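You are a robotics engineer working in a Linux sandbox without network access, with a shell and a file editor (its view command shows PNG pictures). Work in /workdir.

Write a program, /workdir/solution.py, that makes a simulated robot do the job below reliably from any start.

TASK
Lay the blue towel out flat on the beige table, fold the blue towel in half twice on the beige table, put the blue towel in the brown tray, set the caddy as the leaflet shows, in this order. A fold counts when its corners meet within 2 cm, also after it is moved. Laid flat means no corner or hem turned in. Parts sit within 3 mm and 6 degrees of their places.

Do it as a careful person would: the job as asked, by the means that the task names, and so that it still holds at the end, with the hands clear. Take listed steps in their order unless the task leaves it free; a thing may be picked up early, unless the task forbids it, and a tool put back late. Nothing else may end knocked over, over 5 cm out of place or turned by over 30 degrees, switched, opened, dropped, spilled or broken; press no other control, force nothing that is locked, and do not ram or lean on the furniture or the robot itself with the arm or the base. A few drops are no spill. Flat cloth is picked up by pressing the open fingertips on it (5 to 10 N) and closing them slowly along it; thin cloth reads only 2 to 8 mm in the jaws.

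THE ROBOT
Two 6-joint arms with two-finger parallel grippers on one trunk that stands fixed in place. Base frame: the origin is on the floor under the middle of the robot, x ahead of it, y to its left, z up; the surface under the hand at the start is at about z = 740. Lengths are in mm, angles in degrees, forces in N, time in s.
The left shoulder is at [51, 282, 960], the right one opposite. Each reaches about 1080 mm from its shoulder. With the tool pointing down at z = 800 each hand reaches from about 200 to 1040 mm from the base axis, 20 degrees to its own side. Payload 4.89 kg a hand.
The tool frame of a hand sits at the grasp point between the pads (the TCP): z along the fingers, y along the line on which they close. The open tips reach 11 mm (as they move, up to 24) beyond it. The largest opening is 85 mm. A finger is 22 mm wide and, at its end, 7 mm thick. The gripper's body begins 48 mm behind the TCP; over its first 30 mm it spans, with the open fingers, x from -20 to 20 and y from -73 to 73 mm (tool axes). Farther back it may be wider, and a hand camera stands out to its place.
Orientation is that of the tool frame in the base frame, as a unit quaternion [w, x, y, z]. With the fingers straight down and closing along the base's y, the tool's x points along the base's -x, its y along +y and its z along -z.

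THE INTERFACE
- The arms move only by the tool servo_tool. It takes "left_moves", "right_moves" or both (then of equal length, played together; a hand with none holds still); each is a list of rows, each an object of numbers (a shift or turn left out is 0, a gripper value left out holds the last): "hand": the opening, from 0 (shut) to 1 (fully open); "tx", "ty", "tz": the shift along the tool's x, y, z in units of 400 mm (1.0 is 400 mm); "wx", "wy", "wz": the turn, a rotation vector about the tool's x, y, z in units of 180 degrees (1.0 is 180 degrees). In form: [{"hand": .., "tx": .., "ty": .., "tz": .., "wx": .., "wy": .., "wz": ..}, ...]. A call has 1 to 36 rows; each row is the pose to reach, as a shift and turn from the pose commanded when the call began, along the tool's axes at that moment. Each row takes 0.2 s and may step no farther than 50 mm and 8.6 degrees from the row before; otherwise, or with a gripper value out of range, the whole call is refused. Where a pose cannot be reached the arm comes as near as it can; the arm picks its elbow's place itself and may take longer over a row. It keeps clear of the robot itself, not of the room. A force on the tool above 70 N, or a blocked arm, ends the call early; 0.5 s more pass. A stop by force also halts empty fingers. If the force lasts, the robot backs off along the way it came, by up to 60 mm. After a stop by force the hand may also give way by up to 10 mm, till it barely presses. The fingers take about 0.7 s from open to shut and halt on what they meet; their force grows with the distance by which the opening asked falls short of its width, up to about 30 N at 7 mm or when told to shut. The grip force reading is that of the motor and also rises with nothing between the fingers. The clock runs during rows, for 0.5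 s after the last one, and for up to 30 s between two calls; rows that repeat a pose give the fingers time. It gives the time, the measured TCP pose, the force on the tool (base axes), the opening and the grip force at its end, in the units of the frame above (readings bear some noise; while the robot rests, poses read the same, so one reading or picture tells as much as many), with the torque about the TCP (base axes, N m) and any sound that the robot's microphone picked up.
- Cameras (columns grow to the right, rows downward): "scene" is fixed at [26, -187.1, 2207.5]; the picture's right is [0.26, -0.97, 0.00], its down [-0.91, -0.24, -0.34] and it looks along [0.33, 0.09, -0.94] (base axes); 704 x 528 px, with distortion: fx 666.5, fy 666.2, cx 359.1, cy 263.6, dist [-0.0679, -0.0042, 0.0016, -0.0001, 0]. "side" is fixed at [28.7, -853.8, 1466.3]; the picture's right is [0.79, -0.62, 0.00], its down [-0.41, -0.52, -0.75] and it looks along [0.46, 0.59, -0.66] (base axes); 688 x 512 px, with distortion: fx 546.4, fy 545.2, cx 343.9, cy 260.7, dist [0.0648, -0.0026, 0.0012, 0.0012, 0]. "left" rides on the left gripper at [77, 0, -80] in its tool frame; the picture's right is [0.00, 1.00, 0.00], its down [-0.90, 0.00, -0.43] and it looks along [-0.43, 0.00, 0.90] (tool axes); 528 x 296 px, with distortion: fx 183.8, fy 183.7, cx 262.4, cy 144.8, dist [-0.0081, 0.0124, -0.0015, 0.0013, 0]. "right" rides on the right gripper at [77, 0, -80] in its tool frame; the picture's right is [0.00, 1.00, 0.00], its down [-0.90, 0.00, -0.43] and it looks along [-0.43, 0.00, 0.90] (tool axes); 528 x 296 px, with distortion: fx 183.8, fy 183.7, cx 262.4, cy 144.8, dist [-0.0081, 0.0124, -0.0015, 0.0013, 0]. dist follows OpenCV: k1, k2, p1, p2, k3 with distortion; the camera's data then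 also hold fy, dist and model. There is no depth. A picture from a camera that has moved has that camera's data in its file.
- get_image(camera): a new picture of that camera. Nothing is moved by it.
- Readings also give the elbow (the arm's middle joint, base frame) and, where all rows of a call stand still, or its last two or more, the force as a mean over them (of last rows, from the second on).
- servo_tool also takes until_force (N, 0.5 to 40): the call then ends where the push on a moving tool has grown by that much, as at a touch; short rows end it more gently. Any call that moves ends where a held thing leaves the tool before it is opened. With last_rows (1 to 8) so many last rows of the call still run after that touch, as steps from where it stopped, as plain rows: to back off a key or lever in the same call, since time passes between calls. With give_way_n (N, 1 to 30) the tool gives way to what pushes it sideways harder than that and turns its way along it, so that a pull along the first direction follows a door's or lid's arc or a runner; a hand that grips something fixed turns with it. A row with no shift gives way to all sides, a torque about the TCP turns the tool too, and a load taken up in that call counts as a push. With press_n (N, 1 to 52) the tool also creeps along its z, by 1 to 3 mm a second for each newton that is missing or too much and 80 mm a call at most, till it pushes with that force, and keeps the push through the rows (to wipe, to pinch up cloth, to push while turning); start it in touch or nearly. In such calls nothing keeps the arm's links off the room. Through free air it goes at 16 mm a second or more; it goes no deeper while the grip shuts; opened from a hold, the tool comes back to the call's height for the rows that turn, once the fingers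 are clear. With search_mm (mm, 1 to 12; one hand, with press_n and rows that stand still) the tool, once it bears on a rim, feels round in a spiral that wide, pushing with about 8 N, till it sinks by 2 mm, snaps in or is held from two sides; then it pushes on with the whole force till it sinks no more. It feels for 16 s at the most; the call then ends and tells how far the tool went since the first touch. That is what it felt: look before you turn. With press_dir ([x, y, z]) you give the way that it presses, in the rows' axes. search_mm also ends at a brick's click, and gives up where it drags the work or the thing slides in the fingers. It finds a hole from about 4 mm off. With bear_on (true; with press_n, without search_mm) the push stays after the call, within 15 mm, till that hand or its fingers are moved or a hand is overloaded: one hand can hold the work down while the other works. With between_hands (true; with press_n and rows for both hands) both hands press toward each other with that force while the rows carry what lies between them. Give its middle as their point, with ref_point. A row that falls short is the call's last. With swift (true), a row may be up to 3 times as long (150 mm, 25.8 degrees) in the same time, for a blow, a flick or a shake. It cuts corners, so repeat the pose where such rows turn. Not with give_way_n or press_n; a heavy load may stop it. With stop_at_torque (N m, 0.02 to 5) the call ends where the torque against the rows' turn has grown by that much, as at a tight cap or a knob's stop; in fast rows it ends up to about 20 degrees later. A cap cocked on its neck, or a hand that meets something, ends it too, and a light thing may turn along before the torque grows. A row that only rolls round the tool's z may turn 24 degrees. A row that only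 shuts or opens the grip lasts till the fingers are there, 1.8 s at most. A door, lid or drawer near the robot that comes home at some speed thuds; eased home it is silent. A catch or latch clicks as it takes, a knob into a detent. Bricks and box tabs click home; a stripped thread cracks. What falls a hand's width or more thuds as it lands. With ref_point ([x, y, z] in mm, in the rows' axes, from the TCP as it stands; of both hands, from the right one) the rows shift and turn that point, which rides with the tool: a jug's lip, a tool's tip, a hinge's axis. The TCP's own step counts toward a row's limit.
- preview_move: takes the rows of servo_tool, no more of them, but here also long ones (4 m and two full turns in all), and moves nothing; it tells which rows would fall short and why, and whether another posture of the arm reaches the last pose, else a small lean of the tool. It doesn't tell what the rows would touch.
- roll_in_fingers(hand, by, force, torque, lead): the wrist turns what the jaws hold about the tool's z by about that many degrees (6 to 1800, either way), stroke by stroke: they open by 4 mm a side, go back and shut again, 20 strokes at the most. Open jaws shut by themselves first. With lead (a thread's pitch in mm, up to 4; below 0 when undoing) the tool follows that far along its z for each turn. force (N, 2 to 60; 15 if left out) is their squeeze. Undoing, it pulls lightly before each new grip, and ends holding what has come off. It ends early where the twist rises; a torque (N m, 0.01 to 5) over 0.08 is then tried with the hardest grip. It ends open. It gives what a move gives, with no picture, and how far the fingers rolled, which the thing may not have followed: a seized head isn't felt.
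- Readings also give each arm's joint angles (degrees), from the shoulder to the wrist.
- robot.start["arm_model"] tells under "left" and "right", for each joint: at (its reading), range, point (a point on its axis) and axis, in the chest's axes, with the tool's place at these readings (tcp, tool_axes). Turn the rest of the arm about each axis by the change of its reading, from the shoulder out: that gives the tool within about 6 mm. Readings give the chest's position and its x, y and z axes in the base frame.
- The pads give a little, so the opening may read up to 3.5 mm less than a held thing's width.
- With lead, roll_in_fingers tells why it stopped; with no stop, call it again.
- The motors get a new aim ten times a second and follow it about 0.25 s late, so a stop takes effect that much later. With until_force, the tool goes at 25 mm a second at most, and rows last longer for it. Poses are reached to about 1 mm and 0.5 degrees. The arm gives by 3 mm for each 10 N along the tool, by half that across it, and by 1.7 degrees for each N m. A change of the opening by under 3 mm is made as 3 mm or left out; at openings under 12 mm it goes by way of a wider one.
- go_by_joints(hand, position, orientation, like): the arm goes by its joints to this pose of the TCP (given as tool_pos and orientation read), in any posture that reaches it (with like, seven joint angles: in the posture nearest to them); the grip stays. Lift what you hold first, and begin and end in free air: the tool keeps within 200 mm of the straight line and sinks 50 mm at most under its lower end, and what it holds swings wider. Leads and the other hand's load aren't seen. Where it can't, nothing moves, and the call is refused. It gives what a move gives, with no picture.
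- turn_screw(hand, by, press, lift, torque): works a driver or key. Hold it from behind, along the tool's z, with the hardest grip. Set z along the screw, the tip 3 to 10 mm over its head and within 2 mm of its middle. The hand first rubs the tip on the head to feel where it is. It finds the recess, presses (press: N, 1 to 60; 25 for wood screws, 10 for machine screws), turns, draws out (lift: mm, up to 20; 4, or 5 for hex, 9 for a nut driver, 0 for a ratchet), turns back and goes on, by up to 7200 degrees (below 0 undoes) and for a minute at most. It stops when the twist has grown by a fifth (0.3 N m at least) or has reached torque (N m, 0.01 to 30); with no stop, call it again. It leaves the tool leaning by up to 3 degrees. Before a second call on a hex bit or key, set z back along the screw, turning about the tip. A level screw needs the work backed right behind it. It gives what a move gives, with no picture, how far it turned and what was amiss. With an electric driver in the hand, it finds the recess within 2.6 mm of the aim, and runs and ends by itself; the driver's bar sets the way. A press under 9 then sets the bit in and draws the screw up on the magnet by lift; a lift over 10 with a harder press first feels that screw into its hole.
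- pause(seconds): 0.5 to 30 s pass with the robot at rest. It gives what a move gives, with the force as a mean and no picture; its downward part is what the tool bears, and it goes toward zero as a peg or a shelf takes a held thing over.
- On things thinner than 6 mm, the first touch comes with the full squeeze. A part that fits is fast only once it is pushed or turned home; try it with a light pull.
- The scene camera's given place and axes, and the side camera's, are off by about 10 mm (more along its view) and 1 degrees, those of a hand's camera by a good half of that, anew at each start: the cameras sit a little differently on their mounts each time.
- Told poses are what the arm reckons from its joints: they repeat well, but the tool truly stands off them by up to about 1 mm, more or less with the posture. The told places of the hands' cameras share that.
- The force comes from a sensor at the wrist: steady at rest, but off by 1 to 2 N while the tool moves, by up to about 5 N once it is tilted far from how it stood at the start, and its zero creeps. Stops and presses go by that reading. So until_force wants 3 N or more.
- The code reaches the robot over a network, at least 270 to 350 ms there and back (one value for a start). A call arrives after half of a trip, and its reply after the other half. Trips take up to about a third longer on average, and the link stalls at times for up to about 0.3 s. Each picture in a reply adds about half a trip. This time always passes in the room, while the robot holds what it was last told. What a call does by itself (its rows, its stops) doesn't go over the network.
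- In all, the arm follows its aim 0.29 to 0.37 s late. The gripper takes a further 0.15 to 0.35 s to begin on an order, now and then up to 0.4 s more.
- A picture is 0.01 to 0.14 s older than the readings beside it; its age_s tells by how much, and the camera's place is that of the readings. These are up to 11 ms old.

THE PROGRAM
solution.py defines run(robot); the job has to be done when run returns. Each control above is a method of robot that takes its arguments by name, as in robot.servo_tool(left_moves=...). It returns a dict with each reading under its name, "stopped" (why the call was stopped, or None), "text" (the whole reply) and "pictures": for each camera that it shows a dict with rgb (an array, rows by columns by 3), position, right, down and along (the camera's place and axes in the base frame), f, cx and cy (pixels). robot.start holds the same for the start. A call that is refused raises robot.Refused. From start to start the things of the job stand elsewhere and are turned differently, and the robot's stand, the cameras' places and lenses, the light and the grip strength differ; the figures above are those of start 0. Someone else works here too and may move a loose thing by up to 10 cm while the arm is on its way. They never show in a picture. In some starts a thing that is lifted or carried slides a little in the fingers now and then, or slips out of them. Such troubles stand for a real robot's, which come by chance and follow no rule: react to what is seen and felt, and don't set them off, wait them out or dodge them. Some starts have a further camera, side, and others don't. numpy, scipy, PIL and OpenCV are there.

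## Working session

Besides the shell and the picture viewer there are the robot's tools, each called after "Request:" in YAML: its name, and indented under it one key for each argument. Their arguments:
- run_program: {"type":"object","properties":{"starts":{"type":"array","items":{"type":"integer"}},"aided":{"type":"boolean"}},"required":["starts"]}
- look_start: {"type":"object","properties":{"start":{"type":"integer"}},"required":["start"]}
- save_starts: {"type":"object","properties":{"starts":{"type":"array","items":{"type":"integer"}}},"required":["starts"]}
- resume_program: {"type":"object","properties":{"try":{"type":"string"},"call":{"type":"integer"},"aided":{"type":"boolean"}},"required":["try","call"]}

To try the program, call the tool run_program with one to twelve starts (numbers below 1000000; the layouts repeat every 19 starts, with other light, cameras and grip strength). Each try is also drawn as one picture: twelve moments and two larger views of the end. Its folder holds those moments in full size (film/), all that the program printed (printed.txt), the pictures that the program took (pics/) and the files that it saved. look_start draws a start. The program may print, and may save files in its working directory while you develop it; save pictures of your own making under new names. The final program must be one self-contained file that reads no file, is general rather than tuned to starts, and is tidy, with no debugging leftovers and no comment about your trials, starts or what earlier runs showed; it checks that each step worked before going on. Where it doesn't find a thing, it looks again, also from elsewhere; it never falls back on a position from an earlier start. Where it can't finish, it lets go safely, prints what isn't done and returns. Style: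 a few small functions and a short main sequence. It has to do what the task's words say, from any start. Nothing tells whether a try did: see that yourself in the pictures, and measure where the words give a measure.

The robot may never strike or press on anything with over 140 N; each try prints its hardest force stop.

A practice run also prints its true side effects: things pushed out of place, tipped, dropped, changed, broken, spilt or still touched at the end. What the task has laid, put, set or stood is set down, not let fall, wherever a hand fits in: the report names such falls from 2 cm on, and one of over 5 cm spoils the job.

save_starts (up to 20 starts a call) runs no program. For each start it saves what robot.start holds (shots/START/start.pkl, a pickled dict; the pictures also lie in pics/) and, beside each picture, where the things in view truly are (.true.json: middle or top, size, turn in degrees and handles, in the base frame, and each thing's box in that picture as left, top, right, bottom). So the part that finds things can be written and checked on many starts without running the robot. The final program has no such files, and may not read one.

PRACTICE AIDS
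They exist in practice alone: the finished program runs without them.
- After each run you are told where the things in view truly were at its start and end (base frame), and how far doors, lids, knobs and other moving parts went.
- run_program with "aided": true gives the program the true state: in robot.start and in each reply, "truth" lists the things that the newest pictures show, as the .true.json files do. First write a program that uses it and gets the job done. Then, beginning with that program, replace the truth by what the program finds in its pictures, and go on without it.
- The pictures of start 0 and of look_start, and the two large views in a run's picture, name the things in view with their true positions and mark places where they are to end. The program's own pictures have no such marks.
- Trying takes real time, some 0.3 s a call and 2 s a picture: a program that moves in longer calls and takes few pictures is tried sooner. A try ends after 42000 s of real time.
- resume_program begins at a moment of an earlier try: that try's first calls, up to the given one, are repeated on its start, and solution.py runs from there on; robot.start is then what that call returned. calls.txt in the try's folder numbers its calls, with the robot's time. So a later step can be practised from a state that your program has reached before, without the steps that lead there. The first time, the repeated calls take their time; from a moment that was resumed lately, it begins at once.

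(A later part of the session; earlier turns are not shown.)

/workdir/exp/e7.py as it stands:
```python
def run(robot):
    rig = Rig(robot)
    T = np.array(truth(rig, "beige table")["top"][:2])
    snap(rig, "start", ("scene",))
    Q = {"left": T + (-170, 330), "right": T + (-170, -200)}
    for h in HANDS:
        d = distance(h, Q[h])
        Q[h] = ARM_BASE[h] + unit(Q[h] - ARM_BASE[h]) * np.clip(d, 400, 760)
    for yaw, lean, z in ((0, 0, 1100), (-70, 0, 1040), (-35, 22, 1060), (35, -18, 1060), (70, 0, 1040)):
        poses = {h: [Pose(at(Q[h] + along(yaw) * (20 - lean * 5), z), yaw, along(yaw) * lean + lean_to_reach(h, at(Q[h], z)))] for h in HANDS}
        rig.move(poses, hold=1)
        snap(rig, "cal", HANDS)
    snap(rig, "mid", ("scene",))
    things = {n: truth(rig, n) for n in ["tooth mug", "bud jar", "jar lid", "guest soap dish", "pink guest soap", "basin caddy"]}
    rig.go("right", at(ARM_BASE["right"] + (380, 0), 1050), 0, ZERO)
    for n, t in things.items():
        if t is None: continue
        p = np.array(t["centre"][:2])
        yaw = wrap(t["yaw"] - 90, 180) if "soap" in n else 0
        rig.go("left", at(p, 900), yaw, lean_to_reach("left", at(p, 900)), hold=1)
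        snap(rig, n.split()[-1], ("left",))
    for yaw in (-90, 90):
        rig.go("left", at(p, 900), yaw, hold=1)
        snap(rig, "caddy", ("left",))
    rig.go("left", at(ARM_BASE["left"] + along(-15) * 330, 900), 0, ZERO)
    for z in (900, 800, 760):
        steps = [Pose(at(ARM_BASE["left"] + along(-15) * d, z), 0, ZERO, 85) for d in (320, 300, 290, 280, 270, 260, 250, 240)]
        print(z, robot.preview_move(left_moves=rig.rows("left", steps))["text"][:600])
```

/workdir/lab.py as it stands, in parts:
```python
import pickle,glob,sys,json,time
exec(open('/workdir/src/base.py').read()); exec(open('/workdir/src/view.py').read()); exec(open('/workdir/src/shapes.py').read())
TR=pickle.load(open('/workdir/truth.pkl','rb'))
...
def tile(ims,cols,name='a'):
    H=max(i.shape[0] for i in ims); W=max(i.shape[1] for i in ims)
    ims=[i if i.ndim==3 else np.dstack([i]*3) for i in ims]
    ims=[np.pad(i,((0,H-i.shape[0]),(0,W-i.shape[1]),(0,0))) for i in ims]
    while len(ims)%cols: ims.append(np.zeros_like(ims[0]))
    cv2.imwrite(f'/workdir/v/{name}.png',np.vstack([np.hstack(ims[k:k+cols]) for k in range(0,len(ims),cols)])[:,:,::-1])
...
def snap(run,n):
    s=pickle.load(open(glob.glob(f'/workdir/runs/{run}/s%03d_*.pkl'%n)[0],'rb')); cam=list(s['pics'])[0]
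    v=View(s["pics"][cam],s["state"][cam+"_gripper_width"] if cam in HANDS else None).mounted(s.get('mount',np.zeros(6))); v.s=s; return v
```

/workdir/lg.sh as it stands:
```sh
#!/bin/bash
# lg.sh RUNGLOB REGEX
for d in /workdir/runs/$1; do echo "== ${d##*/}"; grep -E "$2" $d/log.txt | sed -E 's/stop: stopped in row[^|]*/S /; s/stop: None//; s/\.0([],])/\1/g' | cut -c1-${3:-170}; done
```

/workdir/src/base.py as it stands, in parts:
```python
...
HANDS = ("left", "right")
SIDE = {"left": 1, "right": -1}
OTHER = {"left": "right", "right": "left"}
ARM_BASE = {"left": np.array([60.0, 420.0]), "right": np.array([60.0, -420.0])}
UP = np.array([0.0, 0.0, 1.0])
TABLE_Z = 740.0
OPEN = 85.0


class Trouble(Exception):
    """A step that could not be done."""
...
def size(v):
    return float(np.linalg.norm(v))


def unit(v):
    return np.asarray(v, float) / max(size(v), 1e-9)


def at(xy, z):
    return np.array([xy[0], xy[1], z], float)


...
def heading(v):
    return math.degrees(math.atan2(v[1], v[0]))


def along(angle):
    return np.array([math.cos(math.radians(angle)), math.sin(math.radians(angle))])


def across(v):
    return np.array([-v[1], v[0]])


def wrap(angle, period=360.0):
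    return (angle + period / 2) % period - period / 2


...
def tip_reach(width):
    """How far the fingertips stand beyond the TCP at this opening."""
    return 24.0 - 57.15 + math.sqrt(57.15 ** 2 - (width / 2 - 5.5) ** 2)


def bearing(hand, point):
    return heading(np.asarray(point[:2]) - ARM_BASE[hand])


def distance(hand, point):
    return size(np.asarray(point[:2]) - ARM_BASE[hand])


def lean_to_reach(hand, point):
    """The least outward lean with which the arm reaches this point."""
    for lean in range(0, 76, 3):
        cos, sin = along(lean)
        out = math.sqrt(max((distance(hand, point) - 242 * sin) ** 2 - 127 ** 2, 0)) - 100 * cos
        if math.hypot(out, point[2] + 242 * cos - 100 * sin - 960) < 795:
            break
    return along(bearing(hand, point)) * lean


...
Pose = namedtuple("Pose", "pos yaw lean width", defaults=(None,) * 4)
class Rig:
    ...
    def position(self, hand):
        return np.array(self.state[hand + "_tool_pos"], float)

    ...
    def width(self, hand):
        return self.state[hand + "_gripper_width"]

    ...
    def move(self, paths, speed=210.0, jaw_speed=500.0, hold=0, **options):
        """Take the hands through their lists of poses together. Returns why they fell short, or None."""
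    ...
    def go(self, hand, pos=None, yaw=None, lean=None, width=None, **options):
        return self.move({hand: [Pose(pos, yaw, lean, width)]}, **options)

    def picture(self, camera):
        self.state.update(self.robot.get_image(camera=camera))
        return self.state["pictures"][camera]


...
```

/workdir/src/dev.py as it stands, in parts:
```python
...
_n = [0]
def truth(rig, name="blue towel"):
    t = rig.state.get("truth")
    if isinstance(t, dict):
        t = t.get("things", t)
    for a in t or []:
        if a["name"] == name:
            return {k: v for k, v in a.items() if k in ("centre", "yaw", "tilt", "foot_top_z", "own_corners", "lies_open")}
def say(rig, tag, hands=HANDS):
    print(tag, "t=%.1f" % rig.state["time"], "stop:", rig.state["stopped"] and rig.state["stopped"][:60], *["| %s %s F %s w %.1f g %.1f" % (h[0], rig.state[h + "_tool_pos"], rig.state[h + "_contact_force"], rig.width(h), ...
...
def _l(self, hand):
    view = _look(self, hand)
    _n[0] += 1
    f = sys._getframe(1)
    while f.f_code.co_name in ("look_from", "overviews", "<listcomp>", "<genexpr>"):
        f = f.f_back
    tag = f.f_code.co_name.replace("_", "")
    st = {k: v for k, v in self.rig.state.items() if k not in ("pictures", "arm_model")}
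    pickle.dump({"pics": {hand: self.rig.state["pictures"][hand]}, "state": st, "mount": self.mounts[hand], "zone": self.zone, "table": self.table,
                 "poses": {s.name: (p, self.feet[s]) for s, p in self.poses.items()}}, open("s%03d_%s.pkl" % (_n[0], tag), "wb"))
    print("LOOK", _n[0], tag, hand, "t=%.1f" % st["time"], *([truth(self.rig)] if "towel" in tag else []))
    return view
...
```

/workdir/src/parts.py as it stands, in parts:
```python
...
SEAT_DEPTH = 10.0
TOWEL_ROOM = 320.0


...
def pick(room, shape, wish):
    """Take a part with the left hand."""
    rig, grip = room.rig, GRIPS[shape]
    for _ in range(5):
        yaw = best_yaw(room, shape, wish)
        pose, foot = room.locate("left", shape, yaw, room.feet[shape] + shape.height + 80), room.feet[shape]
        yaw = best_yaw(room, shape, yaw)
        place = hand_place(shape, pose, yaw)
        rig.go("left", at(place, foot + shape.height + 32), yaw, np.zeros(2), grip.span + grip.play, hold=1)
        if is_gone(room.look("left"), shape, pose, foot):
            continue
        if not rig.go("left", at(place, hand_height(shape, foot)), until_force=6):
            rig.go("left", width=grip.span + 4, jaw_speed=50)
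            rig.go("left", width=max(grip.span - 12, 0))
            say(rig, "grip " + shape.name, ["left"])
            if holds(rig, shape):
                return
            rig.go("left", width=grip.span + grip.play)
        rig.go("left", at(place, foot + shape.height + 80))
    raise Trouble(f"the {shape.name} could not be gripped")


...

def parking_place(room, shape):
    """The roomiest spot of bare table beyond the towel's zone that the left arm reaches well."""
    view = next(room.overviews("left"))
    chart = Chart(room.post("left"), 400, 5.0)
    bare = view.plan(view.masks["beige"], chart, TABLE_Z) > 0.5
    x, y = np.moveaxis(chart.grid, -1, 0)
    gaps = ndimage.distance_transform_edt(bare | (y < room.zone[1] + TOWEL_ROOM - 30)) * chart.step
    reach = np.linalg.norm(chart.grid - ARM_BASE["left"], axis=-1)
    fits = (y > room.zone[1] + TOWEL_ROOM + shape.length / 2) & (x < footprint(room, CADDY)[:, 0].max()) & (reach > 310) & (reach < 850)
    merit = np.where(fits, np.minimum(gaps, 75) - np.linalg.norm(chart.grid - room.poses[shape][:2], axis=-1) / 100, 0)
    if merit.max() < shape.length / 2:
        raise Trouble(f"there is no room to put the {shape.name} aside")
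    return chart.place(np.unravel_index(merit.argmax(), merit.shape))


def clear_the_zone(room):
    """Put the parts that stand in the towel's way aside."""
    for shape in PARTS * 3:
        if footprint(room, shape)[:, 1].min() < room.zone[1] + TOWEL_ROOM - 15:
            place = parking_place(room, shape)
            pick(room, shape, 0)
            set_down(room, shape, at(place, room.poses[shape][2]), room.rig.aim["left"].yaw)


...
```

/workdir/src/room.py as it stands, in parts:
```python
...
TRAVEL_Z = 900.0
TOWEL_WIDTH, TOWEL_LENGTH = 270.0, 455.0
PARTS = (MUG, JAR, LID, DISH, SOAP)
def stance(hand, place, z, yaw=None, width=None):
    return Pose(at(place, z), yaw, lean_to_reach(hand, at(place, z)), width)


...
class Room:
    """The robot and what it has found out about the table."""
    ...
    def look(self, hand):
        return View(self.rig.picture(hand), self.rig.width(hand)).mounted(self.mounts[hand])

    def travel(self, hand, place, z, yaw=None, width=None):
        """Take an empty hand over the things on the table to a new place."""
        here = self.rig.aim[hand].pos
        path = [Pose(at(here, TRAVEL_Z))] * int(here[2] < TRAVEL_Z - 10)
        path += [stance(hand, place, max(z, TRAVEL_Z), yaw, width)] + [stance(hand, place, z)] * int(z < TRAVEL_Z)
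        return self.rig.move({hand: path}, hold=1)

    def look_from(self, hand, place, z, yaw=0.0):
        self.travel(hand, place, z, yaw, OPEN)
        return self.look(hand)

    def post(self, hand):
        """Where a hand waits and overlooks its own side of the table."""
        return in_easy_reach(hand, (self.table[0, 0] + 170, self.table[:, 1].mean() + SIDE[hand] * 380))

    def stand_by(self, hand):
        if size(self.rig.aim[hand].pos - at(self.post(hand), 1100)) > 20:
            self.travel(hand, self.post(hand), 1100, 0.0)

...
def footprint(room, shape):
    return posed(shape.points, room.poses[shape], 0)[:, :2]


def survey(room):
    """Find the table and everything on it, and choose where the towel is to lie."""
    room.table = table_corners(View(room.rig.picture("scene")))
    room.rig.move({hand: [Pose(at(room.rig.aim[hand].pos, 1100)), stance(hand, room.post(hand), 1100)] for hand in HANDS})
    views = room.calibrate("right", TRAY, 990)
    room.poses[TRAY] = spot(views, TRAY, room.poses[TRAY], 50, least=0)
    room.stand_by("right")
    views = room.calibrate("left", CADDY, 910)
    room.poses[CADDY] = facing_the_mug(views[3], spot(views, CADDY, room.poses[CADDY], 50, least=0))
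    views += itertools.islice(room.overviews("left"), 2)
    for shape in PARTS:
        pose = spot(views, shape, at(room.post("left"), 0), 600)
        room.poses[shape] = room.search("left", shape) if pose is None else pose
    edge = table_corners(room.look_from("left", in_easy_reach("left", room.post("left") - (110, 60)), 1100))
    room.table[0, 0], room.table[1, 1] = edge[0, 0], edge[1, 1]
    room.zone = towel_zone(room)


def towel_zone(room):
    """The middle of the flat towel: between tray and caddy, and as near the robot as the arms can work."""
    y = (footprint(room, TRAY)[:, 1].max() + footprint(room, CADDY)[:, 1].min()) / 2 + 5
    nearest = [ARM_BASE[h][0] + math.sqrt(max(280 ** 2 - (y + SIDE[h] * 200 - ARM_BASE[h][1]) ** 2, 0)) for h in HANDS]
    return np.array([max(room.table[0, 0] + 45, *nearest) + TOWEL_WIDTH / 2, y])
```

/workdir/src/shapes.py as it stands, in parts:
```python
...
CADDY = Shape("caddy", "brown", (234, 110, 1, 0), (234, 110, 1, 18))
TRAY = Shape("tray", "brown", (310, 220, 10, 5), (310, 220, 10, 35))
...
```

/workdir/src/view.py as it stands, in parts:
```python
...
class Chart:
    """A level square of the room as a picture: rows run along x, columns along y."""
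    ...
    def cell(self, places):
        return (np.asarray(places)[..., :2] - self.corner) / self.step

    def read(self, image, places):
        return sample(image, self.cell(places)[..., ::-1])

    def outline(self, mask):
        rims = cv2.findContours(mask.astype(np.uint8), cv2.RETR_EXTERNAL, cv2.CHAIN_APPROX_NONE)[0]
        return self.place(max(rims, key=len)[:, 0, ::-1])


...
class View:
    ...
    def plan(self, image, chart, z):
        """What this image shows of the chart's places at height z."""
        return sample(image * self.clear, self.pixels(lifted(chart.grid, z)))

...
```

```bash
cd /workdir && python3 - <<'E'
p='src/base.py'; s=open(p).read()
s=s.replace('''    """The least outward lean with which the arm reaches this point."""
''','''    """The least lean with which the arm reaches this point: outward if it is far, inward if it is very near."""
    if distance(hand, point) < NEAREST:
        return along(bearing(hand, point)) * math.degrees((distance(hand, point) - NEAREST) / 242)
''').replace('OPEN = 85.0\n','OPEN = 85.0\nNEAREST = 285.0\n')
open(p,'w').write(s)
p='src/room.py'; s=open(p).read()
a=s.index('def towel_zone')
s=s[:a]+'''def nearest_x(y, half):
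    """How near to the robot both hands get, fingers down, this far to either side of y."""
    return max(ARM_BASE[h][0] + math.sqrt(max(NEAREST ** 2 - (y + SIDE[h] * half - ARM_BASE[h][1]) ** 2, 0)) for h in HANDS)


def towel_zone(room):
    """The middle of the flat towel: between tray and caddy, and as near the robot as the arms can work."""
    y = (footprint(room, TRAY)[:, 1].max() + footprint(room, CADDY)[:, 1].min()) / 2 + 8
    return np.array([max(room.table[0, 0] + 45, nearest_x(y, 200) - 30) + TOWEL_WIDTH / 2, y])
'''
open(p,'w').write(s)
p='src/parts.py'; s=open(p).read()
s=s.replace('TOWEL_ROOM = 320.0\n','')
s=s.replace('''def parking_place''','''def zone_border(room, shape):
    """The least y at which a part is out of the way of the towel and of the hands that work on it."""
    return room.zone[1] + (355 if shape.height > 40 else 325)


def parking_place''')
s=s.replace('(y < room.zone[1] + TOWEL_ROOM - 30)','(y < zone_border(room, shape) - 20)').replace('(y > room.zone[1] + TOWEL_ROOM + shape.length / 2)','(y > zone_border(room, shape) + 10 + shape.length / 2)').replace('< room.zone[1] + TOWEL_ROOM - 15:','< zone_border(room, shape):')
open(p,'w').write(s)
E
cat > src/cloth.py <<'E'


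# ---------------------------------------------------------------- seeing the towel

# A pointed place of the towel's outline: where it is, which way the cloth lies, and the share of cloth around it.
Tip = namedtuple("Tip", "place inward share")


class Cloth:
    """The towel on the table, as one view shows it."""

    def __init__(self, room, view, z=TABLE_Z + 4):
        self.view, self.z, self.chart = view, z, Chart(room.zone, 620, 2.0)
        on_table = np.all((self.chart.grid > room.table[0] - 60) & (self.chart.grid < room.table[1] - 10), -1)
        labels = ndimage.label((view.plan(view.masks["blue"], self.chart, z) > 0.5) & on_table)[0]
        if np.count_nonzero(labels) < 300:
            raise Trouble("the towel is not in view")
        self.mask = ndimage.binary_fill_holes(labels == np.bincount(labels[labels > 0]).argmax())
        self.points, self.outline = self.chart.grid[self.mask], self.chart.outline(self.mask)
        self.margin = ndimage.distance_transform_edt(view.plan(view.clear, self.chart, z) > 0.99) * self.chart.step
        self.whole = self.margin[self.mask].min() > 5
        self.middle = (self.points.min(0) + self.points.max(0)) / 2
        self.area = len(self.points) * self.chart.step ** 2

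    def tips(self):
        disc = cv2.getStructuringElement(cv2.MORPH_ELLIPSE, (27, 27))
        shares = self.chart.read(cv2.filter2D(self.mask.astype(float), -1, disc / disc.sum()), self.outline)
        shares += np.arange(len(shares)) * 1e-9
        pointed = (shares == ndimage.minimum_filter1d(shares, 41, mode="wrap")) & (shares < 0.38)
        pointed &= self.chart.read(self.margin, self.outline) > 20
        return [Tip(place, unit(self.points[np.linalg.norm(self.points - place, axis=1) < 50].mean(0) - place), share)
                for place, share in zip(self.outline[pointed], shares[pointed])]

    def tip_near(self, place, within):
        tips = [tip for tip in self.tips() if size(tip.place - place) < within]
        if not tips:
            raise Trouble("the towel's corner is no longer where it was")
        return min(tips, key=lambda tip: size(tip.place - place))

    def box(self):
        """The corners of the least rectangle round the towel, and its sides, the short one first."""
        box = cv2.minAreaRect(self.outline.astype(np.float32))
        return cv2.boxPoints(box), np.sort(box[1]) + self.chart.step

    def corners(self):
        """The outline's points nearest to its box's corners: near and far, each right and left."""
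        corners = np.array([self.outline[np.linalg.norm(self.outline - corner, axis=1).argmin()] for corner in self.box()[0]])
        right, left = (pair[pair[:, 0].argsort()] for pair in corners[corners[:, 1].argsort()].reshape(2, 2, 2))
        return np.stack([right, left], 1)

    def edge_share(self, a, b):
        """How much of the way between two places shows a hem, as outline or as a dark line."""
        light = np.log(cv2.GaussianBlur(self.view.rgb[..., 2].astype(np.float32), (0, 0), 0.7) + 2)
        dark = self.view.plan(ndimage.grey_closing(light, 7) - light, self.chart, self.z)
        rim = ndimage.binary_dilation(self.mask, iterations=2) & ~ndimage.binary_erosion(self.mask, iterations=2)
        line = np.maximum(ndimage.maximum_filter(np.clip(dark / 0.15, 0, 1), 3) * self.mask, rim)
        s, offsets = np.linspace(0.05, 0.95, 60)[:, None, None], np.arange(-40, 41, 2.0)[:, None]
        total = np.zeros(len(offsets))
        for row in self.chart.read(line, a + (b - a) * s + across(unit(b - a)) * offsets):
            total = ndimage.maximum_filter1d(total, 3) + row
        return total.max() / len(s)


def see_towel(room):
    """Look at the whole towel from above, with the other hand out of the way."""
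    hand = room.nearer_hand(room.zone)
    room.stand_by(OTHER[hand])
    place = room.zone
    for z in (1070, 1150, 1150, 1150):
        cloth = Cloth(room, room.look_from(hand, place - (25, 0), z))
        if cloth.whole:
            break
        place = cloth.middle
    return cloth


def lies_flat(cloth):
    """Whether the towel shows its full size, with all four corners and no hem turned in."""
    box, sides = cloth.box()
    gaps = [np.linalg.norm(cloth.outline - corner, axis=1).min() for corner in box]
    print("FLAT?", sides, cloth.area / (TOWEL_WIDTH * TOWEL_LENGTH), np.round(gaps), [round(t.share, 2) for t in cloth.tips()])
    return cloth.area > 0.95 * TOWEL_WIDTH * TOWEL_LENGTH and max(gaps) < 22 and sum(tip.share < 0.33 for tip in cloth.tips()) == 4
E
cat > src/towel.py <<'E'


# ---------------------------------------------------------------- handling the towel

PINCH_WIDTH, PINCH_DEPTH = 50.0, 35.0
LAY_Z = TABLE_Z + 34


def has_cloth(rig, hand):
    return 1.5 < rig.width(hand) < 30


def haul(rig, paths, speed=150, **options):
    """Move hands that hold the towel through their lists of (position, yaw)."""
    poses = {hand: [stance(hand, pos, pos[2], yaw) for pos, yaw in path] for hand, path in paths.items()}
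    why = rig.move(poses, speed=speed, **options)
    if not all(has_cloth(rig, hand) for hand in paths):
        raise Trouble("the towel slipped out of the fingers")
    if why and "until_force" not in options:
        raise Trouble(why)


def can_pinch(room, hand, tip):
    """Whether the fingers get down on both sides of this place of the outline."""
    fingers = tip.place + np.outer((-20, PINCH_DEPTH), tip.inward)
    gaps = [gap_to(room, shape, finger) for shape in (TRAY, CADDY, *PARTS) for finger in fingers]
    return min(gaps) > 8 and fingers[:, 0].min() > room.table[0, 0] + 5 and NEAREST - 25 < distance(hand, fingers.mean(0)) < 940


def pinch_yaw(inward, turn=0.0):
    """The yaw with which the jaws close along a direction, and which allows a later turn."""
    return min(wrap(heading(inward) + np.array([90, -90])), key=lambda yaw: max(abs(yaw), abs(yaw + turn)))


def pinch(room, hand, tip, yaw, shift=np.zeros(2)):
    """Pinch the towel at a tip, or this far from it: one finger stands on the cloth, the other sweeps its edge in."""
    rig = room.rig
    room.travel(hand, tip.place + shift / 2, 890, yaw, OPEN)
    edge = Cloth(room, room.look(hand)).tip_near(tip.place, 30).place + shift
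    grasp_cloth(rig, hand, edge + tip.inward * PINCH_DEPTH, tip.inward)


def grasp_cloth(rig, hand, place, inward):
    """Press the open fingertips down, the inner one at this place, and draw the other one up to it."""
    middle, low = place - inward * PINCH_WIDTH / 2, TABLE_Z + tip_reach(PINCH_WIDTH)
    rig.move({hand: [stance(hand, middle, 850, width=PINCH_WIDTH), stance(hand, middle, low + 28)]})
    rig.go(hand, at(middle, low - 10), speed=50, until_force=4)
    say(rig, "touch", [hand])
    shut = rig.aim[hand].pos + at(inward, 0) * (PINCH_WIDTH - 12) / 2
    rig.move({hand: [Pose(shut, width=12), Pose(width=0)]}, speed=20, press_n=7)
    rig.go(hand, rig.position(hand) + UP * 12, speed=60)
    say(rig, "shut", [hand])
    peek(rig, "shut", hand)
    if not has_cloth(rig, hand):
        raise Trouble("the fingers caught no cloth")


def let_go(rig, outward):
    """Open the hands and stroke what they held outward, so that it falls flat."""
    rig.move({hand: [Pose(width=30)] for hand in outward}, hold=1)
    rig.move({hand: [stance(hand, rig.aim[hand].pos[:2] + way * 45, rig.aim[hand].pos[2] + rise) for rise in (10, 90)]
              for hand, way in outward.items()}, speed=120)


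def put_down(room):
    """After a mishap: lower what the hands still hold into the towel's zone, and open them."""
    rig = room.rig
    for hand in HANDS:
        if has_cloth(rig, hand):
            place = room.zone + (-20, SIDE[hand] * 130)
            rig.move({hand: [stance(hand, place, max(rig.aim[hand].pos[2], 850)), stance(hand, place, LAY_Z + 35)]}, speed=150)
    for hand in HANDS:
        rig.go(hand, width=PINCH_WIDTH, hold=2)
        room.stand_by(hand)


def abreast(rig, middle, span, way, yaws):
    """Paths for both hands, a span apart to either side of a middle, through a list of (x shift, z)."""
    return {hand: [(at(middle + (x, SIDE[hand] * span / 2), z), yaws[hand]) for x, z in way] for hand in HANDS}


def stretch(rig, middle, span, x, yaws):
    """Raise the towel between both hands and draw it taut. Returns the hands' span."""
    haul(rig, {hand: [(at(rig.aim[hand].pos, max(rig.aim[hand].pos[2], 850)), None)] for hand in HANDS})
    haul(rig, abreast(rig, middle, span, [(x, 1060)], yaws))
    peek(rig, "raised")
    haul(rig, abreast(rig, middle, span + 190, [(x, 1060)], yaws), until_force=3)
    say(rig, "taut %.0f" % size(rig.position("left") - rig.position("right")))
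    peek(rig, "taut")
    return size(rig.position("left") - rig.position("right"))


def trail(room, holder):
    """Let the towel hang from a hand, then draw it along the table, so that its lowest corner trails behind."""
    rig, side = room.rig, SIDE[holder]
    lane = [(at(room.zone + (-20, side * y), z), 0) for y, z in ((-170, 1150), (-190, 1310), (-130, 1230), (0, 1130), (150, 1030))]
    haul(rig, {holder: [(at(rig.aim[holder].pos, 900), None), *lane]}, speed=180)
    peek(rig, "trailed")
    cloth = Cloth(room, room.look_from(OTHER[holder], room.zone + (-40, -side * 190), 950))
    return max(cloth.tips(), key=lambda tip: -side * tip.place[1], default=None)


def lay_triangle(room, cloth):
    """Get hold of two opposite corners and lay the towel down between them, its other corners showing."""
    rig, holder = room.rig, room.nearer_hand(room.zone)
    taker, side = OTHER[holder], SIDE[holder]
    tips = [tip for tip in cloth.tips() if can_pinch(room, holder, tip)]
    if tips:
        tip = min(tips, key=lambda tip: tip.share + side * tip.place[1] / 2000)
        print("TIP", tip, len(tips))
        pinch(room, holder, tip, pinch_yaw(tip.inward))
    else:
        place = cloth.chart.place(np.unravel_index(ndimage.distance_transform_edt(cloth.mask).argmax(), cloth.mask.shape))
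        room.travel(holder, place, TRAVEL_Z, 0)
        grasp_cloth(rig, holder, place + (0, PINCH_WIDTH / 2), along(90))
    tip = trail(room, holder)
    print("TRAILING", tip, tip and size(tip.place - rig.position(holder)[:2]))
    if tip is None or size(tip.place - rig.position(holder)[:2]) < 220:
        haul(rig, {holder: [(at(room.zone + (-20, side * 215), LAY_Z + 40), 0)]})
        return let_go(rig, {holder: along(0) * 0})
    pinch(room, taker, tip, pinch_yaw(tip.inward))
    middle, yaws = room.zone + (0, 32), dict.fromkeys(HANDS, 0)
    span = stretch(rig, middle, 390, 120, yaws) - 45
    near = max(-125, nearest_x(middle[1], span / 2) - middle[0])
    haul(rig, abreast(rig, middle, span, [(125, 1020), (90, 940), (near + 25, 810), (near, LAY_Z + 5)], yaws))
    let_go(rig, {hand: along(SIDE[hand] * 90) for hand in HANDS})


def long_hem(room, cloth):
    """The two corners, right and left, of a long hem that lies on top; None if there is none to take."""
    hems = []
    for right, left in itertools.combinations(sorted(cloth.tips(), key=lambda tip: tip.place[1]), 2):
        hem = left.place - right.place
        if abs(size(hem) - TOWEL_LENGTH) < 60 and abs(heading(hem) - 90) < 60:
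            free = can_pinch(room, "right", right) and can_pinch(room, "left", left)
            print("HEM", right, left, round(size(hem)), round(cloth.edge_share(right.place, left.place), 2), free)
            if free:
                hems.append((cloth.edge_share(right.place, left.place), right, left))
    share, right, left = max(hems, key=lambda hem: hem[0], default=(0, None, None))
    return {"right": right, "left": left} if share > 0.6 else None


def lay_from_hem(room, cloth, hem):
    """Lift the towel by the corners of a long hem, and draw it out flat behind them."""
    rig, edge = room.rig, hem["left"].place - hem["right"].place
    turn = 90 - heading(edge)
    way = np.sign((hem["left"].place - cloth.points.mean(0)) @ -across(edge))
    for hand in HANDS:
        pinch(room, hand, hem[hand], pinch_yaw(hem[hand].inward, turn))
    yaws = {hand: rig.aim[hand].yaw + turn for hand in HANDS}
    span = stretch(rig, room.zone, 370, -way * 150, yaws) - 14
    haul(rig, abreast(rig, room.zone, span, [(way * x, z) for x, z in ((-175, 1035), (-130, 975), (70, 800), (110, LAY_Z))], yaws))
    let_go(rig, {hand: unit((way, SIDE[hand])) for hand in HANDS})


def lay_flat(room):
    """Spread the towel till it is seen to lie flat. Returns how it lies."""
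    for _ in range(5):
        try:
            cloth = see_towel(room)
            if lies_flat(cloth):
                return cloth
            hem = long_hem(room, cloth)
            if hem:
                lay_from_hem(room, cloth, hem)
            else:
                lay_triangle(room, cloth)
        except Trouble:
            put_down(room)
    raise Trouble("the towel could not be laid flat")
E
python3 - <<'E'
p='/workdir/src/room.py'; s=open(p).read()
s=s.replace('''    def post(self''','''    def nearer_hand(self, *places):
        return min(HANDS, key=lambda hand: max(distance(hand, place) for place in places))

    def post(self''')
s=s.replace('''def survey''','''def gap_to(room, shape, place):
    """How far a place is from a thing; below 0 within it."""
    return -cv2.pointPolygonTest(cv2.convexHull(footprint(room, shape).astype(np.float32)), tuple(map(float, place)), True)


def survey''')
open(p,'w').write(s)
p='/workdir/src/dev.py'; s=open(p).read()
s=s.replace('*([truth(self.rig)] if "towel" in tag else []))','*([corners_now(self.rig)] if tag in ("seetowel", "trail") else []))')
s+='''def corners_now(rig):
    t = truth(rig)
    return t and (" ".join("(%d,%d,%d)" % tuple(c) for c in t.get("own_corners", [])), t.get("lies_open"))
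def peek(rig, tag, cam=None):
    cam = cam or ("side" if "side" in rig.robot.start["pictures"] else "scene")
    pic = rig.picture(cam)
    _n[0] += 1
    st = {k: v for k, v in rig.state.items() if k not in ("pictures", "arm_model")}
    pickle.dump({"pics": {cam: pic}, "state": st}, open("s%03d_%s.pkl" % (_n[0], tag), "wb"))
    print("PEEK", _n[0], tag, cam, "t=%.1f" % st["time"], corners_now(rig))
'''
open(p,'w').write(s)
E
cat > exp/e9.py <<'E'


def run(robot):
    room = Room(robot)
    survey(room)
    print("SURVEY", room.table, room.zone)
    try:
        clear_the_zone(room)
        lay_flat(room)
    except Trouble:
        pass
E
./mk.sh src/base.py src/view.py src/shapes.py src/room.py src/parts.py src/cloth.py src/towel.py src/dev.py exp/e9.py
cat > t1.py <<'E'
from lab import *
for f in ('room','parts','cloth'): exec(open(f'src/{f}.py').read())
ims=[]
for run,n,k in [('006_start1',1,1),('006_start2',1,2),('006_start4',1,4),('006_start2',12,2),('007_start2',16,2),('007_start2',21,2),('007_start4',16,4),('007_start4',21,4),('008_start2',8,2),('008_start2',12,2)]:
    v=snap(run,n); T=np.array(TR[k]['beige table']['top'][:2])
    room=Room.__new__(Room); room.table=np.array([T-(355,645),T+(355,645)]); room.zone=T+(-175,0)
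    t0=time.time(); c=Cloth(room,v); tips=c.tips()
    print(run,n,c.whole,[(t.place.round().tolist(),round(heading(t.inward)),round(t.share,2)) for t in tips],round(time.time()-t0,2)); lies_flat(c)
    for a,b in itertools.combinations(tips,2):
        if abs(size(a.place-b.place)-455)<60: print('   hem',a.place,b.place,round(size(a.place-b.place)),c.edge_share(a.place,b.place))
    im=np.dstack([v.plan(v.rgb[...,i].astype(float),c.chart,744) for i in range(3)]).astype(np.uint8)
    for t in tips: cv2.line(im,tuple(c.chart.cell(t.place)[::-1].astype(int)),tuple(c.chart.cell(t.place+t.inward*35)[::-1].astype(int)),(255,255,0),1)
    ims.append(im[190:430,150:470][::-1,::-1])
tile(ims,5)
E
python3 t1.py
```

```text
1076 /workdir/solution.py
006_start1 1 True [([745.0, -42.0], 29, np.float64(0.31)), ([813.0, -134.0], 48, np.float64(0.38)), ([855.0, -154.0], 88, np.float64(0.37)), ([951.0, 84.0], -104, np.float64(0.32))] 0.08
FLAT? [197.85 247.59] 0.26767602767602766 [12. 35. 78. 34.] [np.float64(0.31), np.float64(0.38), np.float64(0.37), np.float64(0.32)]
006_start2 1 False [([353.0, -186.0], 21, np.float64(0.32)), ([521.0, -284.0], 111, np.float64(0.33))] 0.07
FLAT? [213.68 253.06] 0.30443630443630443 [15. 29. 85. 50.] [np.float64(0.32), np.float64(0.33)]
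006_start4 1 True [([679.0, 310.0], -174, np.float64(0.34)), ([613.0, 426.0], -88, np.float64(0.3)), ([467.0, 244.0], -5, np.float64(0.36))] 0.06
FLAT? [205.9  262.15] 0.3063899063899064 [24. 44. 90.  4.] [np.float64(0.34), np.float64(0.3), np.float64(0.36)]
006_start2 12 True [([339.0, -420.0], 108, np.float64(0.15)), ([467.0, -298.0], 157, np.float64(0.31)), ([493.0, -98.0], 177, np.float64(0.33)), ([349.0, 118.0], -87, np.float64(0.21))] 0.07
FLAT? [197.27 534.51] 0.4687667887667888 [ 53. 104. 150.   7.] [np.float64(0.15), np.float64(0.31), np.float64(0.33), np.float64(0.21)]
   hem [ 467. -298.] [349. 118.] 432 0.9054383263311704
007_start2 16 False [([493.0, -282.0], 169, np.float64(0.3)), ([499.0, -96.0], -176, np.float64(0.29))] 0.06
FLAT? [209.95 502.93] 0.5531298331298331 [  3. 114. 122.  34.] [np.float64(0.3), np.float64(0.29)]
007_start2 21 False [([301.0, -446.0], 40, np.float64(0.3)), ([297.0, 0.0], -55, np.float64(0.3))] 0.06
FLAT? [283.19 463.67] 0.9952299552299553 [ 5. 14. 14. 12.] [np.float64(0.3), np.float64(0.3)]
   hem [ 301. -446.] [297.   0.] 446 1.0
007_start4 16 False [([537.0, 216.0], 169, np.float64(0.3)), ([547.0, 408.0], -175, np.float64(0.3))] 0.06
FLAT? [204.76 505.47] 0.534993894993895 [ 10. 117. 120.  35.] [np.float64(0.3), np.float64(0.3)]
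007_start4 21 True [([357.0, 44.0], 44, np.float64(0.17)), ([359.0, 478.0], -82, np.float64(0.27))] 0.06
FLAT? [249.7  437.62] 0.45102157102157103 [ 13.   2.  26. 194.] [np.float64(0.17), np.float64(0.27)]
   hem [357.  44.] [359. 478.] 434 0.9946765002317383
008_start2 8 True [([369.0, -440.0], 45, np.float64(0.33)), ([503.0, -448.0], 131, np.float64(0.31)), ([491.0, 22.0], -123, np.float64(0.33)), ([361.0, 8.0], -44, np.float64(0.31))] 0.06
FLAT? [157.82 476.12] 0.5596743996743997 [15. 16. 19. 10.] [np.float64(0.33), np.float64(0.31), np.float64(0.33), np.float64(0.31)]
   hem [ 369. -440.] [491.  22.] 478 0.5183683919974592
   hem [ 369. -440.] [361.   8.] 448 1.0
   hem [ 503. -448.] [491.  22.] 470 1.0
   hem [ 503. -448.] [361.   8.] 478 0.5204220414748192
008_start2 12 True [([367.0, -442.0], 41, np.float64(0.34)), ([503.0, -446.0], 131, np.float64(0.33)), ([515.0, -220.0], -140, np.float64(0.28)), ([355.0, -218.0], -43, np.float64(0.3))] 0.06
FLAT? [162.22 237.56] 0.2857794057794058 [17. 10.  3.  3.] [np.float64(0.34), np.float64(0.33), np.float64(0.28), np.float64(0.3)]
```

View /workdir/v/a.png

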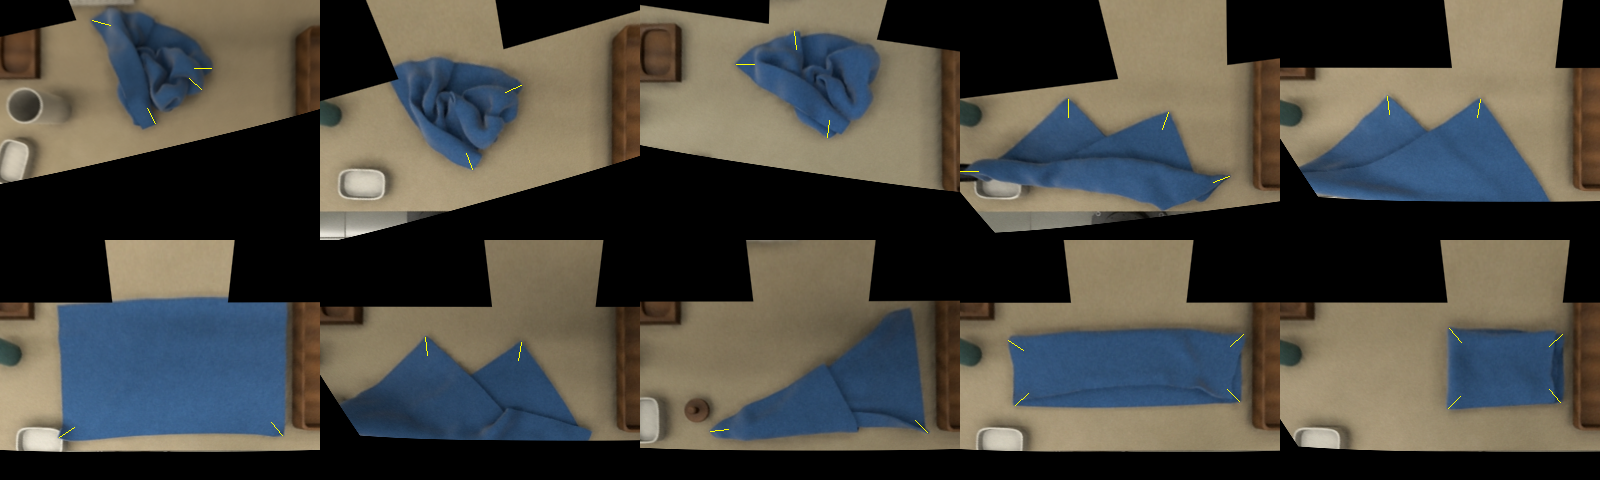

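```bash
cd /workdir && sed -i 's/for z in (1070, 1150, 1150, 1150):/for z in (1120, 1200, 1200, 1200):/; s/room.look_from(hand, place - (25, 0), z)/room.look_from(hand, place, z)/' src/cloth.py && sed -i 's/if abs(size(hem) - TOWEL_LENGTH) < 60 and/if -65 < size(hem) - TOWEL_LENGTH < 30 and/' src/towel.py && cat > mkall.sh <<'E'
#!/bin/bash
cd /workdir && ./mk.sh src/base.py src/view.py src/shapes.py src/room.py src/parts.py src/cloth.py src/towel.py $(ls src/fold.py 2>/dev/null) src/dev.py "$@"
E
chmod +x mkall.sh; ./mkall.sh exp/e9.py
```

```text
1076 /workdir/solution.py
```

Request:
run_program:
  starts: [2,4,8,12,7,10]
  aided: true

```text
start 2: the program ran to its end; ended at 91 s after 57 calls; force stops 0; side effects: none; picture: runs/012_start2/film.png
truly, at the start (base frame, mm): blue towel middle [470.0, -170.0, 760.0], its own corners [[411.0, -188.0, 743.0], [537.0, -235.0, 744.0], [552.0, -14.0, 744.0], [353.0, -191.0, 755.0]], 30% lying open; beige table top [628.0, -200.0, 740.0], turned -90.0 degrees; brown tray top [468.0, -580.0, 745.0], turned -90.0 degrees; tooth mug middle [517.0, 373.0, 784.0], turned -138.0 degrees; bud jar middle [463.0, 97.0, 775.0], turned 116.0 degrees; jar lid middle [332.0, 220.0, 754.0], turned 31.0 degrees; guest soap dish middle [326.0, 21.0, 751.0], turned -2.0 degrees; pink guest soap middle [435.0, 204.0, 752.0], turned -176.0 degrees; basin caddy middle [588.0, 165.0, 749.0], turned -90.0 degrees; towel tray middle [468.0, -580.0, 757.0], turned -90.0 degrees; leaflet middle [832.0, -107.0, 873.0], turned -89.0 degrees
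truly, at the end (base frame, mm): blue towel middle [470.0, -170.0, 760.0], its own corners [[411.0, -188.0, 743.0], [537.0, -235.0, 744.0], [552.0, -14.0, 744.0], [353.0, -191.0, 755.0]], 30% lying open; beige table top [628.0, -200.0, 740.0], turned -90.0 degrees; brown tray top [468.0, -580.0, 745.0], turned -90.0 degrees; tooth mug middle [517.0, 373.0, 784.0], turned -138.0 degrees; bud jar middle [463.0, 97.0, 775.0], turned 116.0 degrees; jar lid middle [332.0, 220.0, 754.0], turned 31.0 degrees; guest soap dish middle [326.0, 21.0, 751.0], turned -2.0 degrees; pink guest soap middle [435.0, 204.0, 752.0], turned -176.0 degrees; towel tray middle [468.0, -580.0, 757.0], turned -90.0 degrees; basin caddy middle [588.0, 165.0, 749.0], turned -90.0 degrees

start 4: the program ran to its end; ended at 154 s after 91 calls; force stops 0; side effects: none; picture: runs/012_start4/film.png
truly, at the start (base frame, mm): blue towel middle [581.0, 264.0, 761.0], its own corners [[536.0, 234.0, 743.0], [657.0, 224.0, 743.0], [618.0, 438.0, 744.0], [477.0, 231.0, 759.0]], 30% lying open; beige table top [678.0, 300.0, 740.0], turned -90.0 degrees; brown tray top [518.0, -80.0, 745.0], turned -90.0 degrees; tooth mug middle [533.0, 773.0, 784.0], turned 172.0 degrees; bud jar middle [510.0, 664.0, 775.0], turned -164.0 degrees; jar lid middle [407.0, 509.0, 754.0], turned -88.0 degrees; guest soap dish middle [388.0, 605.0, 751.0], turned -89.0 degrees; pink guest soap middle [431.0, 784.0, 752.0], turned 49.0 degrees; towel tray middle [518.0, -80.0, 757.0], turned -90.0 degrees
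truly, at the end (base frame, mm): blue towel middle [581.0, 264.0, 761.0], its own corners [[536.0, 234.0, 743.0], [657.0, 224.0, 743.0], [618.0, 438.0, 744.0], [477.0, 231.0, 759.0]], 30% lying open; beige table top [678.0, 300.0, 740.0], turned -90.0 degrees; brown tray top [518.0, -80.0, 745.0], turned -90.0 degrees; tooth mug middle [533.0, 773.0, 784.0], turned 172.0 degrees; bud jar middle [395.0, 691.0, 775.0], turned -163.0 degrees; jar lid middle [494.0, 662.0, 754.0], turned -88.0 degrees; guest soap dish middle [388.0, 606.0, 751.0], turned -89.0 degrees; pink guest soap middle [431.0, 784.0, 752.0], turned 49.0 degrees; basin caddy middle [638.0, 665.0, 749.0], turned -90.0 degrees; towel tray middle [518.0, -80.0, 757.0], turned -90.0 degrees

start 8: the program ran to its end; ended at 379 s after 184 calls; force stops 0; side effects: none; picture: runs/012_start8/film.png
truly, at the start (base frame, mm): blue towel middle [515.0, -273.0, 764.0], its own corners [[449.0, -251.0, 743.0], [538.0, -364.0, 748.0], [625.0, -196.0, 743.0], [408.0, -203.0, 743.0]], 24% lying open; beige table top [578.0, -300.0, 740.0], turned -90.0 degrees; brown tray top [418.0, -680.0, 745.0], turned -90.0 degrees; tooth mug middle [427.0, 100.0, 784.0], turned -172.0 degrees; bud jar middle [343.0, 38.0, 775.0], turned -153.0 degrees; jar lid middle [306.0, 190.0, 754.0], turned 161.0 degrees; guest soap dish middle [472.0, 269.0, 751.0], turned -172.0 degrees; pink guest soap middle [395.0, -56.0, 752.0], turned 84.0 degrees; basin caddy middle [538.0, 65.0, 749.0], turned -90.0 degrees; leaflet middle [724.0, -150.0, 873.0], turned -86.0 degrees; towel tray middle [418.0, -680.0, 757.0], turned -90.0 degrees
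truly, at the end (base frame, mm): blue towel middle [426.0, -307.0, 743.0], its own corners [[562.0, -84.0, 749.0], [291.0, -80.0, 743.0], [299.0, -534.0, 745.0], [569.0, -526.0, 743.0]], 99% lying open; beige table top [578.0, -300.0, 740.0], turned -90.0 degrees; brown tray top [418.0, -680.0, 745.0], turned -90.0 degrees; tooth mug middle [427.0, 100.0, 784.0], turned -172.0 degrees; bud jar middle [365.0, 267.0, 775.0], turned -157.0 degrees; jar lid middle [306.0, 190.0, 754.0], turned 161.0 degrees; guest soap dish middle [472.0, 269.0, 751.0], turned -172.0 degrees; pink guest soap middle [325.0, 71.0, 752.0], turned 84.0 degrees; leaflet middle [724.0, -150.0, 873.0], turned -86.0 degrees; basin caddy middle [538.0, 65.0, 749.0], turned -90.0 degrees; towel tray middle [418.0, -680.0, 757.0], turned -90.0 degrees

start 12: the program ran to its end; ended at 390 s after 192 calls; force stops 0; side effects: none; picture: runs/012_start12/film.png
truly, at the start (base frame, mm): blue towel middle [754.0, -186.0, 763.0], its own corners [[695.0, -188.0, 743.0], [800.0, -259.0, 744.0], [835.0, -60.0, 743.0], [643.0, -213.0, 759.0]], 27% lying open; beige table top [928.0, -150.0, 740.0], turned -90.0 degrees; brown tray top [768.0, -530.0, 745.0], turned -90.0 degrees; tooth mug middle [731.0, 210.0, 784.0], turned -166.0 degrees; bud jar middle [666.0, 361.0, 775.0], turned -157.0 degrees; jar lid middle [757.0, 322.0, 754.0], turned -36.0 degrees; guest soap dish middle [625.0, 260.0, 751.0], turned -112.0 degrees; pink guest soap middle [728.0, 39.0, 752.0], turned 32.0 degrees
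truly, at the end (base frame, mm): blue towel middle [759.0, -140.0, 744.0], its own corners [[877.0, -363.0, 743.0], [610.0, -347.0, 758.0], [693.0, 84.0, 743.0], [914.0, 71.0, 743.0]], 91% lying open; beige table top [928.0, -150.0, 740.0], turned -90.0 degrees; brown tray top [770.0, -539.0, 745.0], turned -93.0 degrees; tooth mug middle [769.0, 421.0, 784.0], turned -166.0 degrees; bud jar middle [666.0, 361.0, 775.0], turned -157.0 degrees; jar lid middle [757.0, 322.0, 754.0], turned -36.0 degrees; guest soap dish middle [625.0, 260.0, 751.0], turned -112.0 degrees; pink guest soap middle [746.0, 220.0, 752.0], turned 32.0 degrees; basin caddy middle [898.0, 248.0, 749.0], turned -88.0 degrees; towel tray middle [770.0, -539.0, 757.0], turned -93.0 degrees; leaflet middle [1120.0, 136.0, 873.0], turned -100.0 degrees

start 7: the program ran to its end; ended at 450 s after 218 calls; force stops 0; side effects: none; picture: runs/012_start7/film.png
truly, at the start (base frame, mm): blue towel middle [754.0, -72.0, 762.0], its own corners [[685.0, -58.0, 743.0], [785.0, -153.0, 744.0], [846.0, 44.0, 743.0], [643.0, -48.0, 761.0]], 27% lying open; beige table top [828.0, -50.0, 740.0], turned -90.0 degrees; brown tray top [668.0, -430.0, 745.0], turned -90.0 degrees; tooth mug middle [680.0, 301.0, 784.0], turned -88.0 degrees; bud jar middle [676.0, 424.0, 775.0], turned 100.0 degrees; jar lid middle [574.0, 450.0, 754.0], turned -107.0 degrees; guest soap dish middle [558.0, 64.0, 751.0], turned -135.0 degrees; pink guest soap middle [681.0, 197.0, 752.0], turned 24.0 degrees; basin caddy middle [788.0, 315.0, 749.0], turned -90.0 degrees
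truly, at the end (base frame, mm): blue towel middle [609.0, -42.0, 745.0], its own corners [[525.0, -298.0, 743.0], [782.0, -216.0, 743.0], [657.0, 212.0, 745.0], [629.0, 127.0, 748.0]], 77% lying open; beige table top [828.0, -50.0, 740.0], turned -90.0 degrees; brown tray top [665.0, -441.0, 745.0], turned -87.0 degrees; tooth mug middle [585.0, 345.0, 784.0], turned -88.0 degrees; bud jar middle [676.0, 424.0, 775.0], turned 100.0 degrees; jar lid middle [574.0, 450.0, 754.0], turned -107.0 degrees; guest soap dish middle [625.0, 530.0, 751.0], turned -135.0 degrees; pink guest soap middle [750.0, 539.0, 752.0], turned 25.0 degrees; towel tray middle [665.0, -441.0, 757.0], turned -87.0 degrees; basin caddy middle [788.0, 315.0, 749.0], turned -90.0 degrees

start 10: the program ran to its end; ended at 389 s after 188 calls; force stops 0; side effects: none; picture: runs/012_start10/film.png
truly, at the start (base frame, mm): blue towel middle [538.0, -129.0, 763.0], its own corners [[468.0, -106.0, 743.0], [558.0, -212.0, 743.0], [668.0, -65.0, 743.0], [437.0, -50.0, 751.0]], 25% lying open; beige table top [678.0, -100.0, 740.0], turned -90.0 degrees; brown tray top [518.0, -480.0, 745.0], turned -90.0 degrees; tooth mug middle [534.0, 100.0, 784.0], turned 86.0 degrees; bud jar middle [352.0, 281.0, 775.0], turned 167.0 degrees; jar lid middle [527.0, 320.0, 754.0], turned -74.0 degrees; guest soap dish middle [511.0, 427.0, 751.0], turned -64.0 degrees; pink guest soap middle [411.0, 189.0, 752.0], turned -180.0 degrees; basin caddy middle [638.0, 265.0, 749.0], turned -90.0 degrees; leaflet middle [862.0, 64.0, 873.0], turned -81.0 degrees
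truly, at the end (base frame, mm): blue towel middle [456.0, -130.0, 758.0], its own corners [[432.0, -211.0, 817.0], [492.0, -278.0, 743.0], [507.0, 57.0, 748.0], [397.0, -29.0, 743.0]], 31% lying open; beige table top [678.0, -100.0, 740.0], turned -90.0 degrees; brown tray top [518.0, -480.0, 745.0], turned -90.0 degrees; tooth mug middle [411.0, 363.0, 784.0], turned 90.0 degrees; bud jar middle [352.0, 281.0, 775.0], turned 167.0 degrees; jar lid middle [527.0, 320.0, 754.0], turned -74.0 degrees; guest soap dish middle [511.0, 427.0, 751.0], turned -64.0 degrees; pink guest soap middle [390.0, 483.0, 752.0], turned 180.0 degrees; towel tray middle [518.0, -480.0, 757.0], turned -90.0 degrees; basin caddy middle [638.0, 265.0, 749.0], turned -90.0 degrees
```

```bash
cd /workdir; ./lg.sh '012_start[24]' '.' 200 | grep -v calibrate | tail -50
```

```text
SURVEY [[ 270. -935.]
 [ 980.  445.]] [ 450.  -203.3]
LOOK 16 parkingplace left t=54.7
LOOK 17 locate left t=57.6
LOOK 18 search left t=60.6
LOOK 19 search left t=63.5
LOOK 20 locate left t=66.7
LOOK 21 search left t=69.7
LOOK 22 search left t=72.7
LOOK 23 locate left t=75.9
LOOK 24 search left t=78.7
LOOK 25 search left t=81.6
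LOOK 26 locate left t=84.8
LOOK 27 search left t=87.7
LOOK 28 search left t=90.6
TROUBLE the mug is not clearly seen
== 012_start4
LOOK 1 search right t=6.0
LOOK 7 search left t=26.6
LOOK 13 survey left t=45.1
LOOK 14 survey left t=47.9
LOOK 15 survey left t=52.6
SURVEY [[ 320.  -325. ]
 [1045.   947.9]] [500.  297.7]
LOOK 16 parkingplace left t=55.0
LOOK 17 locate left t=58.0
LOOK 18 pick left t=60.2
grip bud jar t=67.3  | l [511.2, 665.1, 794.7] F [0, 0.6, 1.1] w 47.5 g 24.6
CARRY bud jar [453.  678.3   0. ] [10. 10. 10. 10. 10. 10. 10. 10. 10. 10. 10. 10. 10. 10. 10. 10. 10. 10.
 10. 10. 10. 10. 10. 10. 10.]
down -0.0 t=76.5 S | l [395.7, 691.2, 794.9] F [0.6, 0.5, 1.7] w 47.5 g 25.3
LOOK 19 parkingplace left t=82.8
LOOK 20 locate left t=86.4
LOOK 21 pick left t=88.7
grip jar lid t=94.6  | l [407.4, 510.4, 778.9] F [0.1, 0.3, 0.5] w 15.6 g 25.1
CARRY jar lid [481.1 585.8   0. ] [10. 10. 10. 10. 10. 10. 10. 10. 10. 10. 10. 10. 10. 10. 10. 10. 10. 10.
 10. 10. 10. 10. 10. 10. 10.]
down -0.2 t=103.8 S | l [494.8, 662, 778.8] F [-0.2, 0.5, 1.8] w 15.6 g 25.4
LOOK 22 parkingplace left t=109.8
LOOK 23 locate left t=113.2
LOOK 24 pick left t=116.0
LOOK 25 locate left t=122.3
LOOK 26 pick left t=124.5
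LOOK 27 locate left t=130.7
LOOK 28 pick left t=133.0
LOOK 29 locate left t=139.2
LOOK 30 pick left t=141.4
LOOK 31 locate left t=147.7
LOOK 32 pick left t=149.9
TROUBLE the soap dish could not be gripped
```

```bash
cd /workdir && python3 show.py '012_start8,012_start12,012_start7,012_start10' right,left seetowel 5 400
```

```text
(no output)
```

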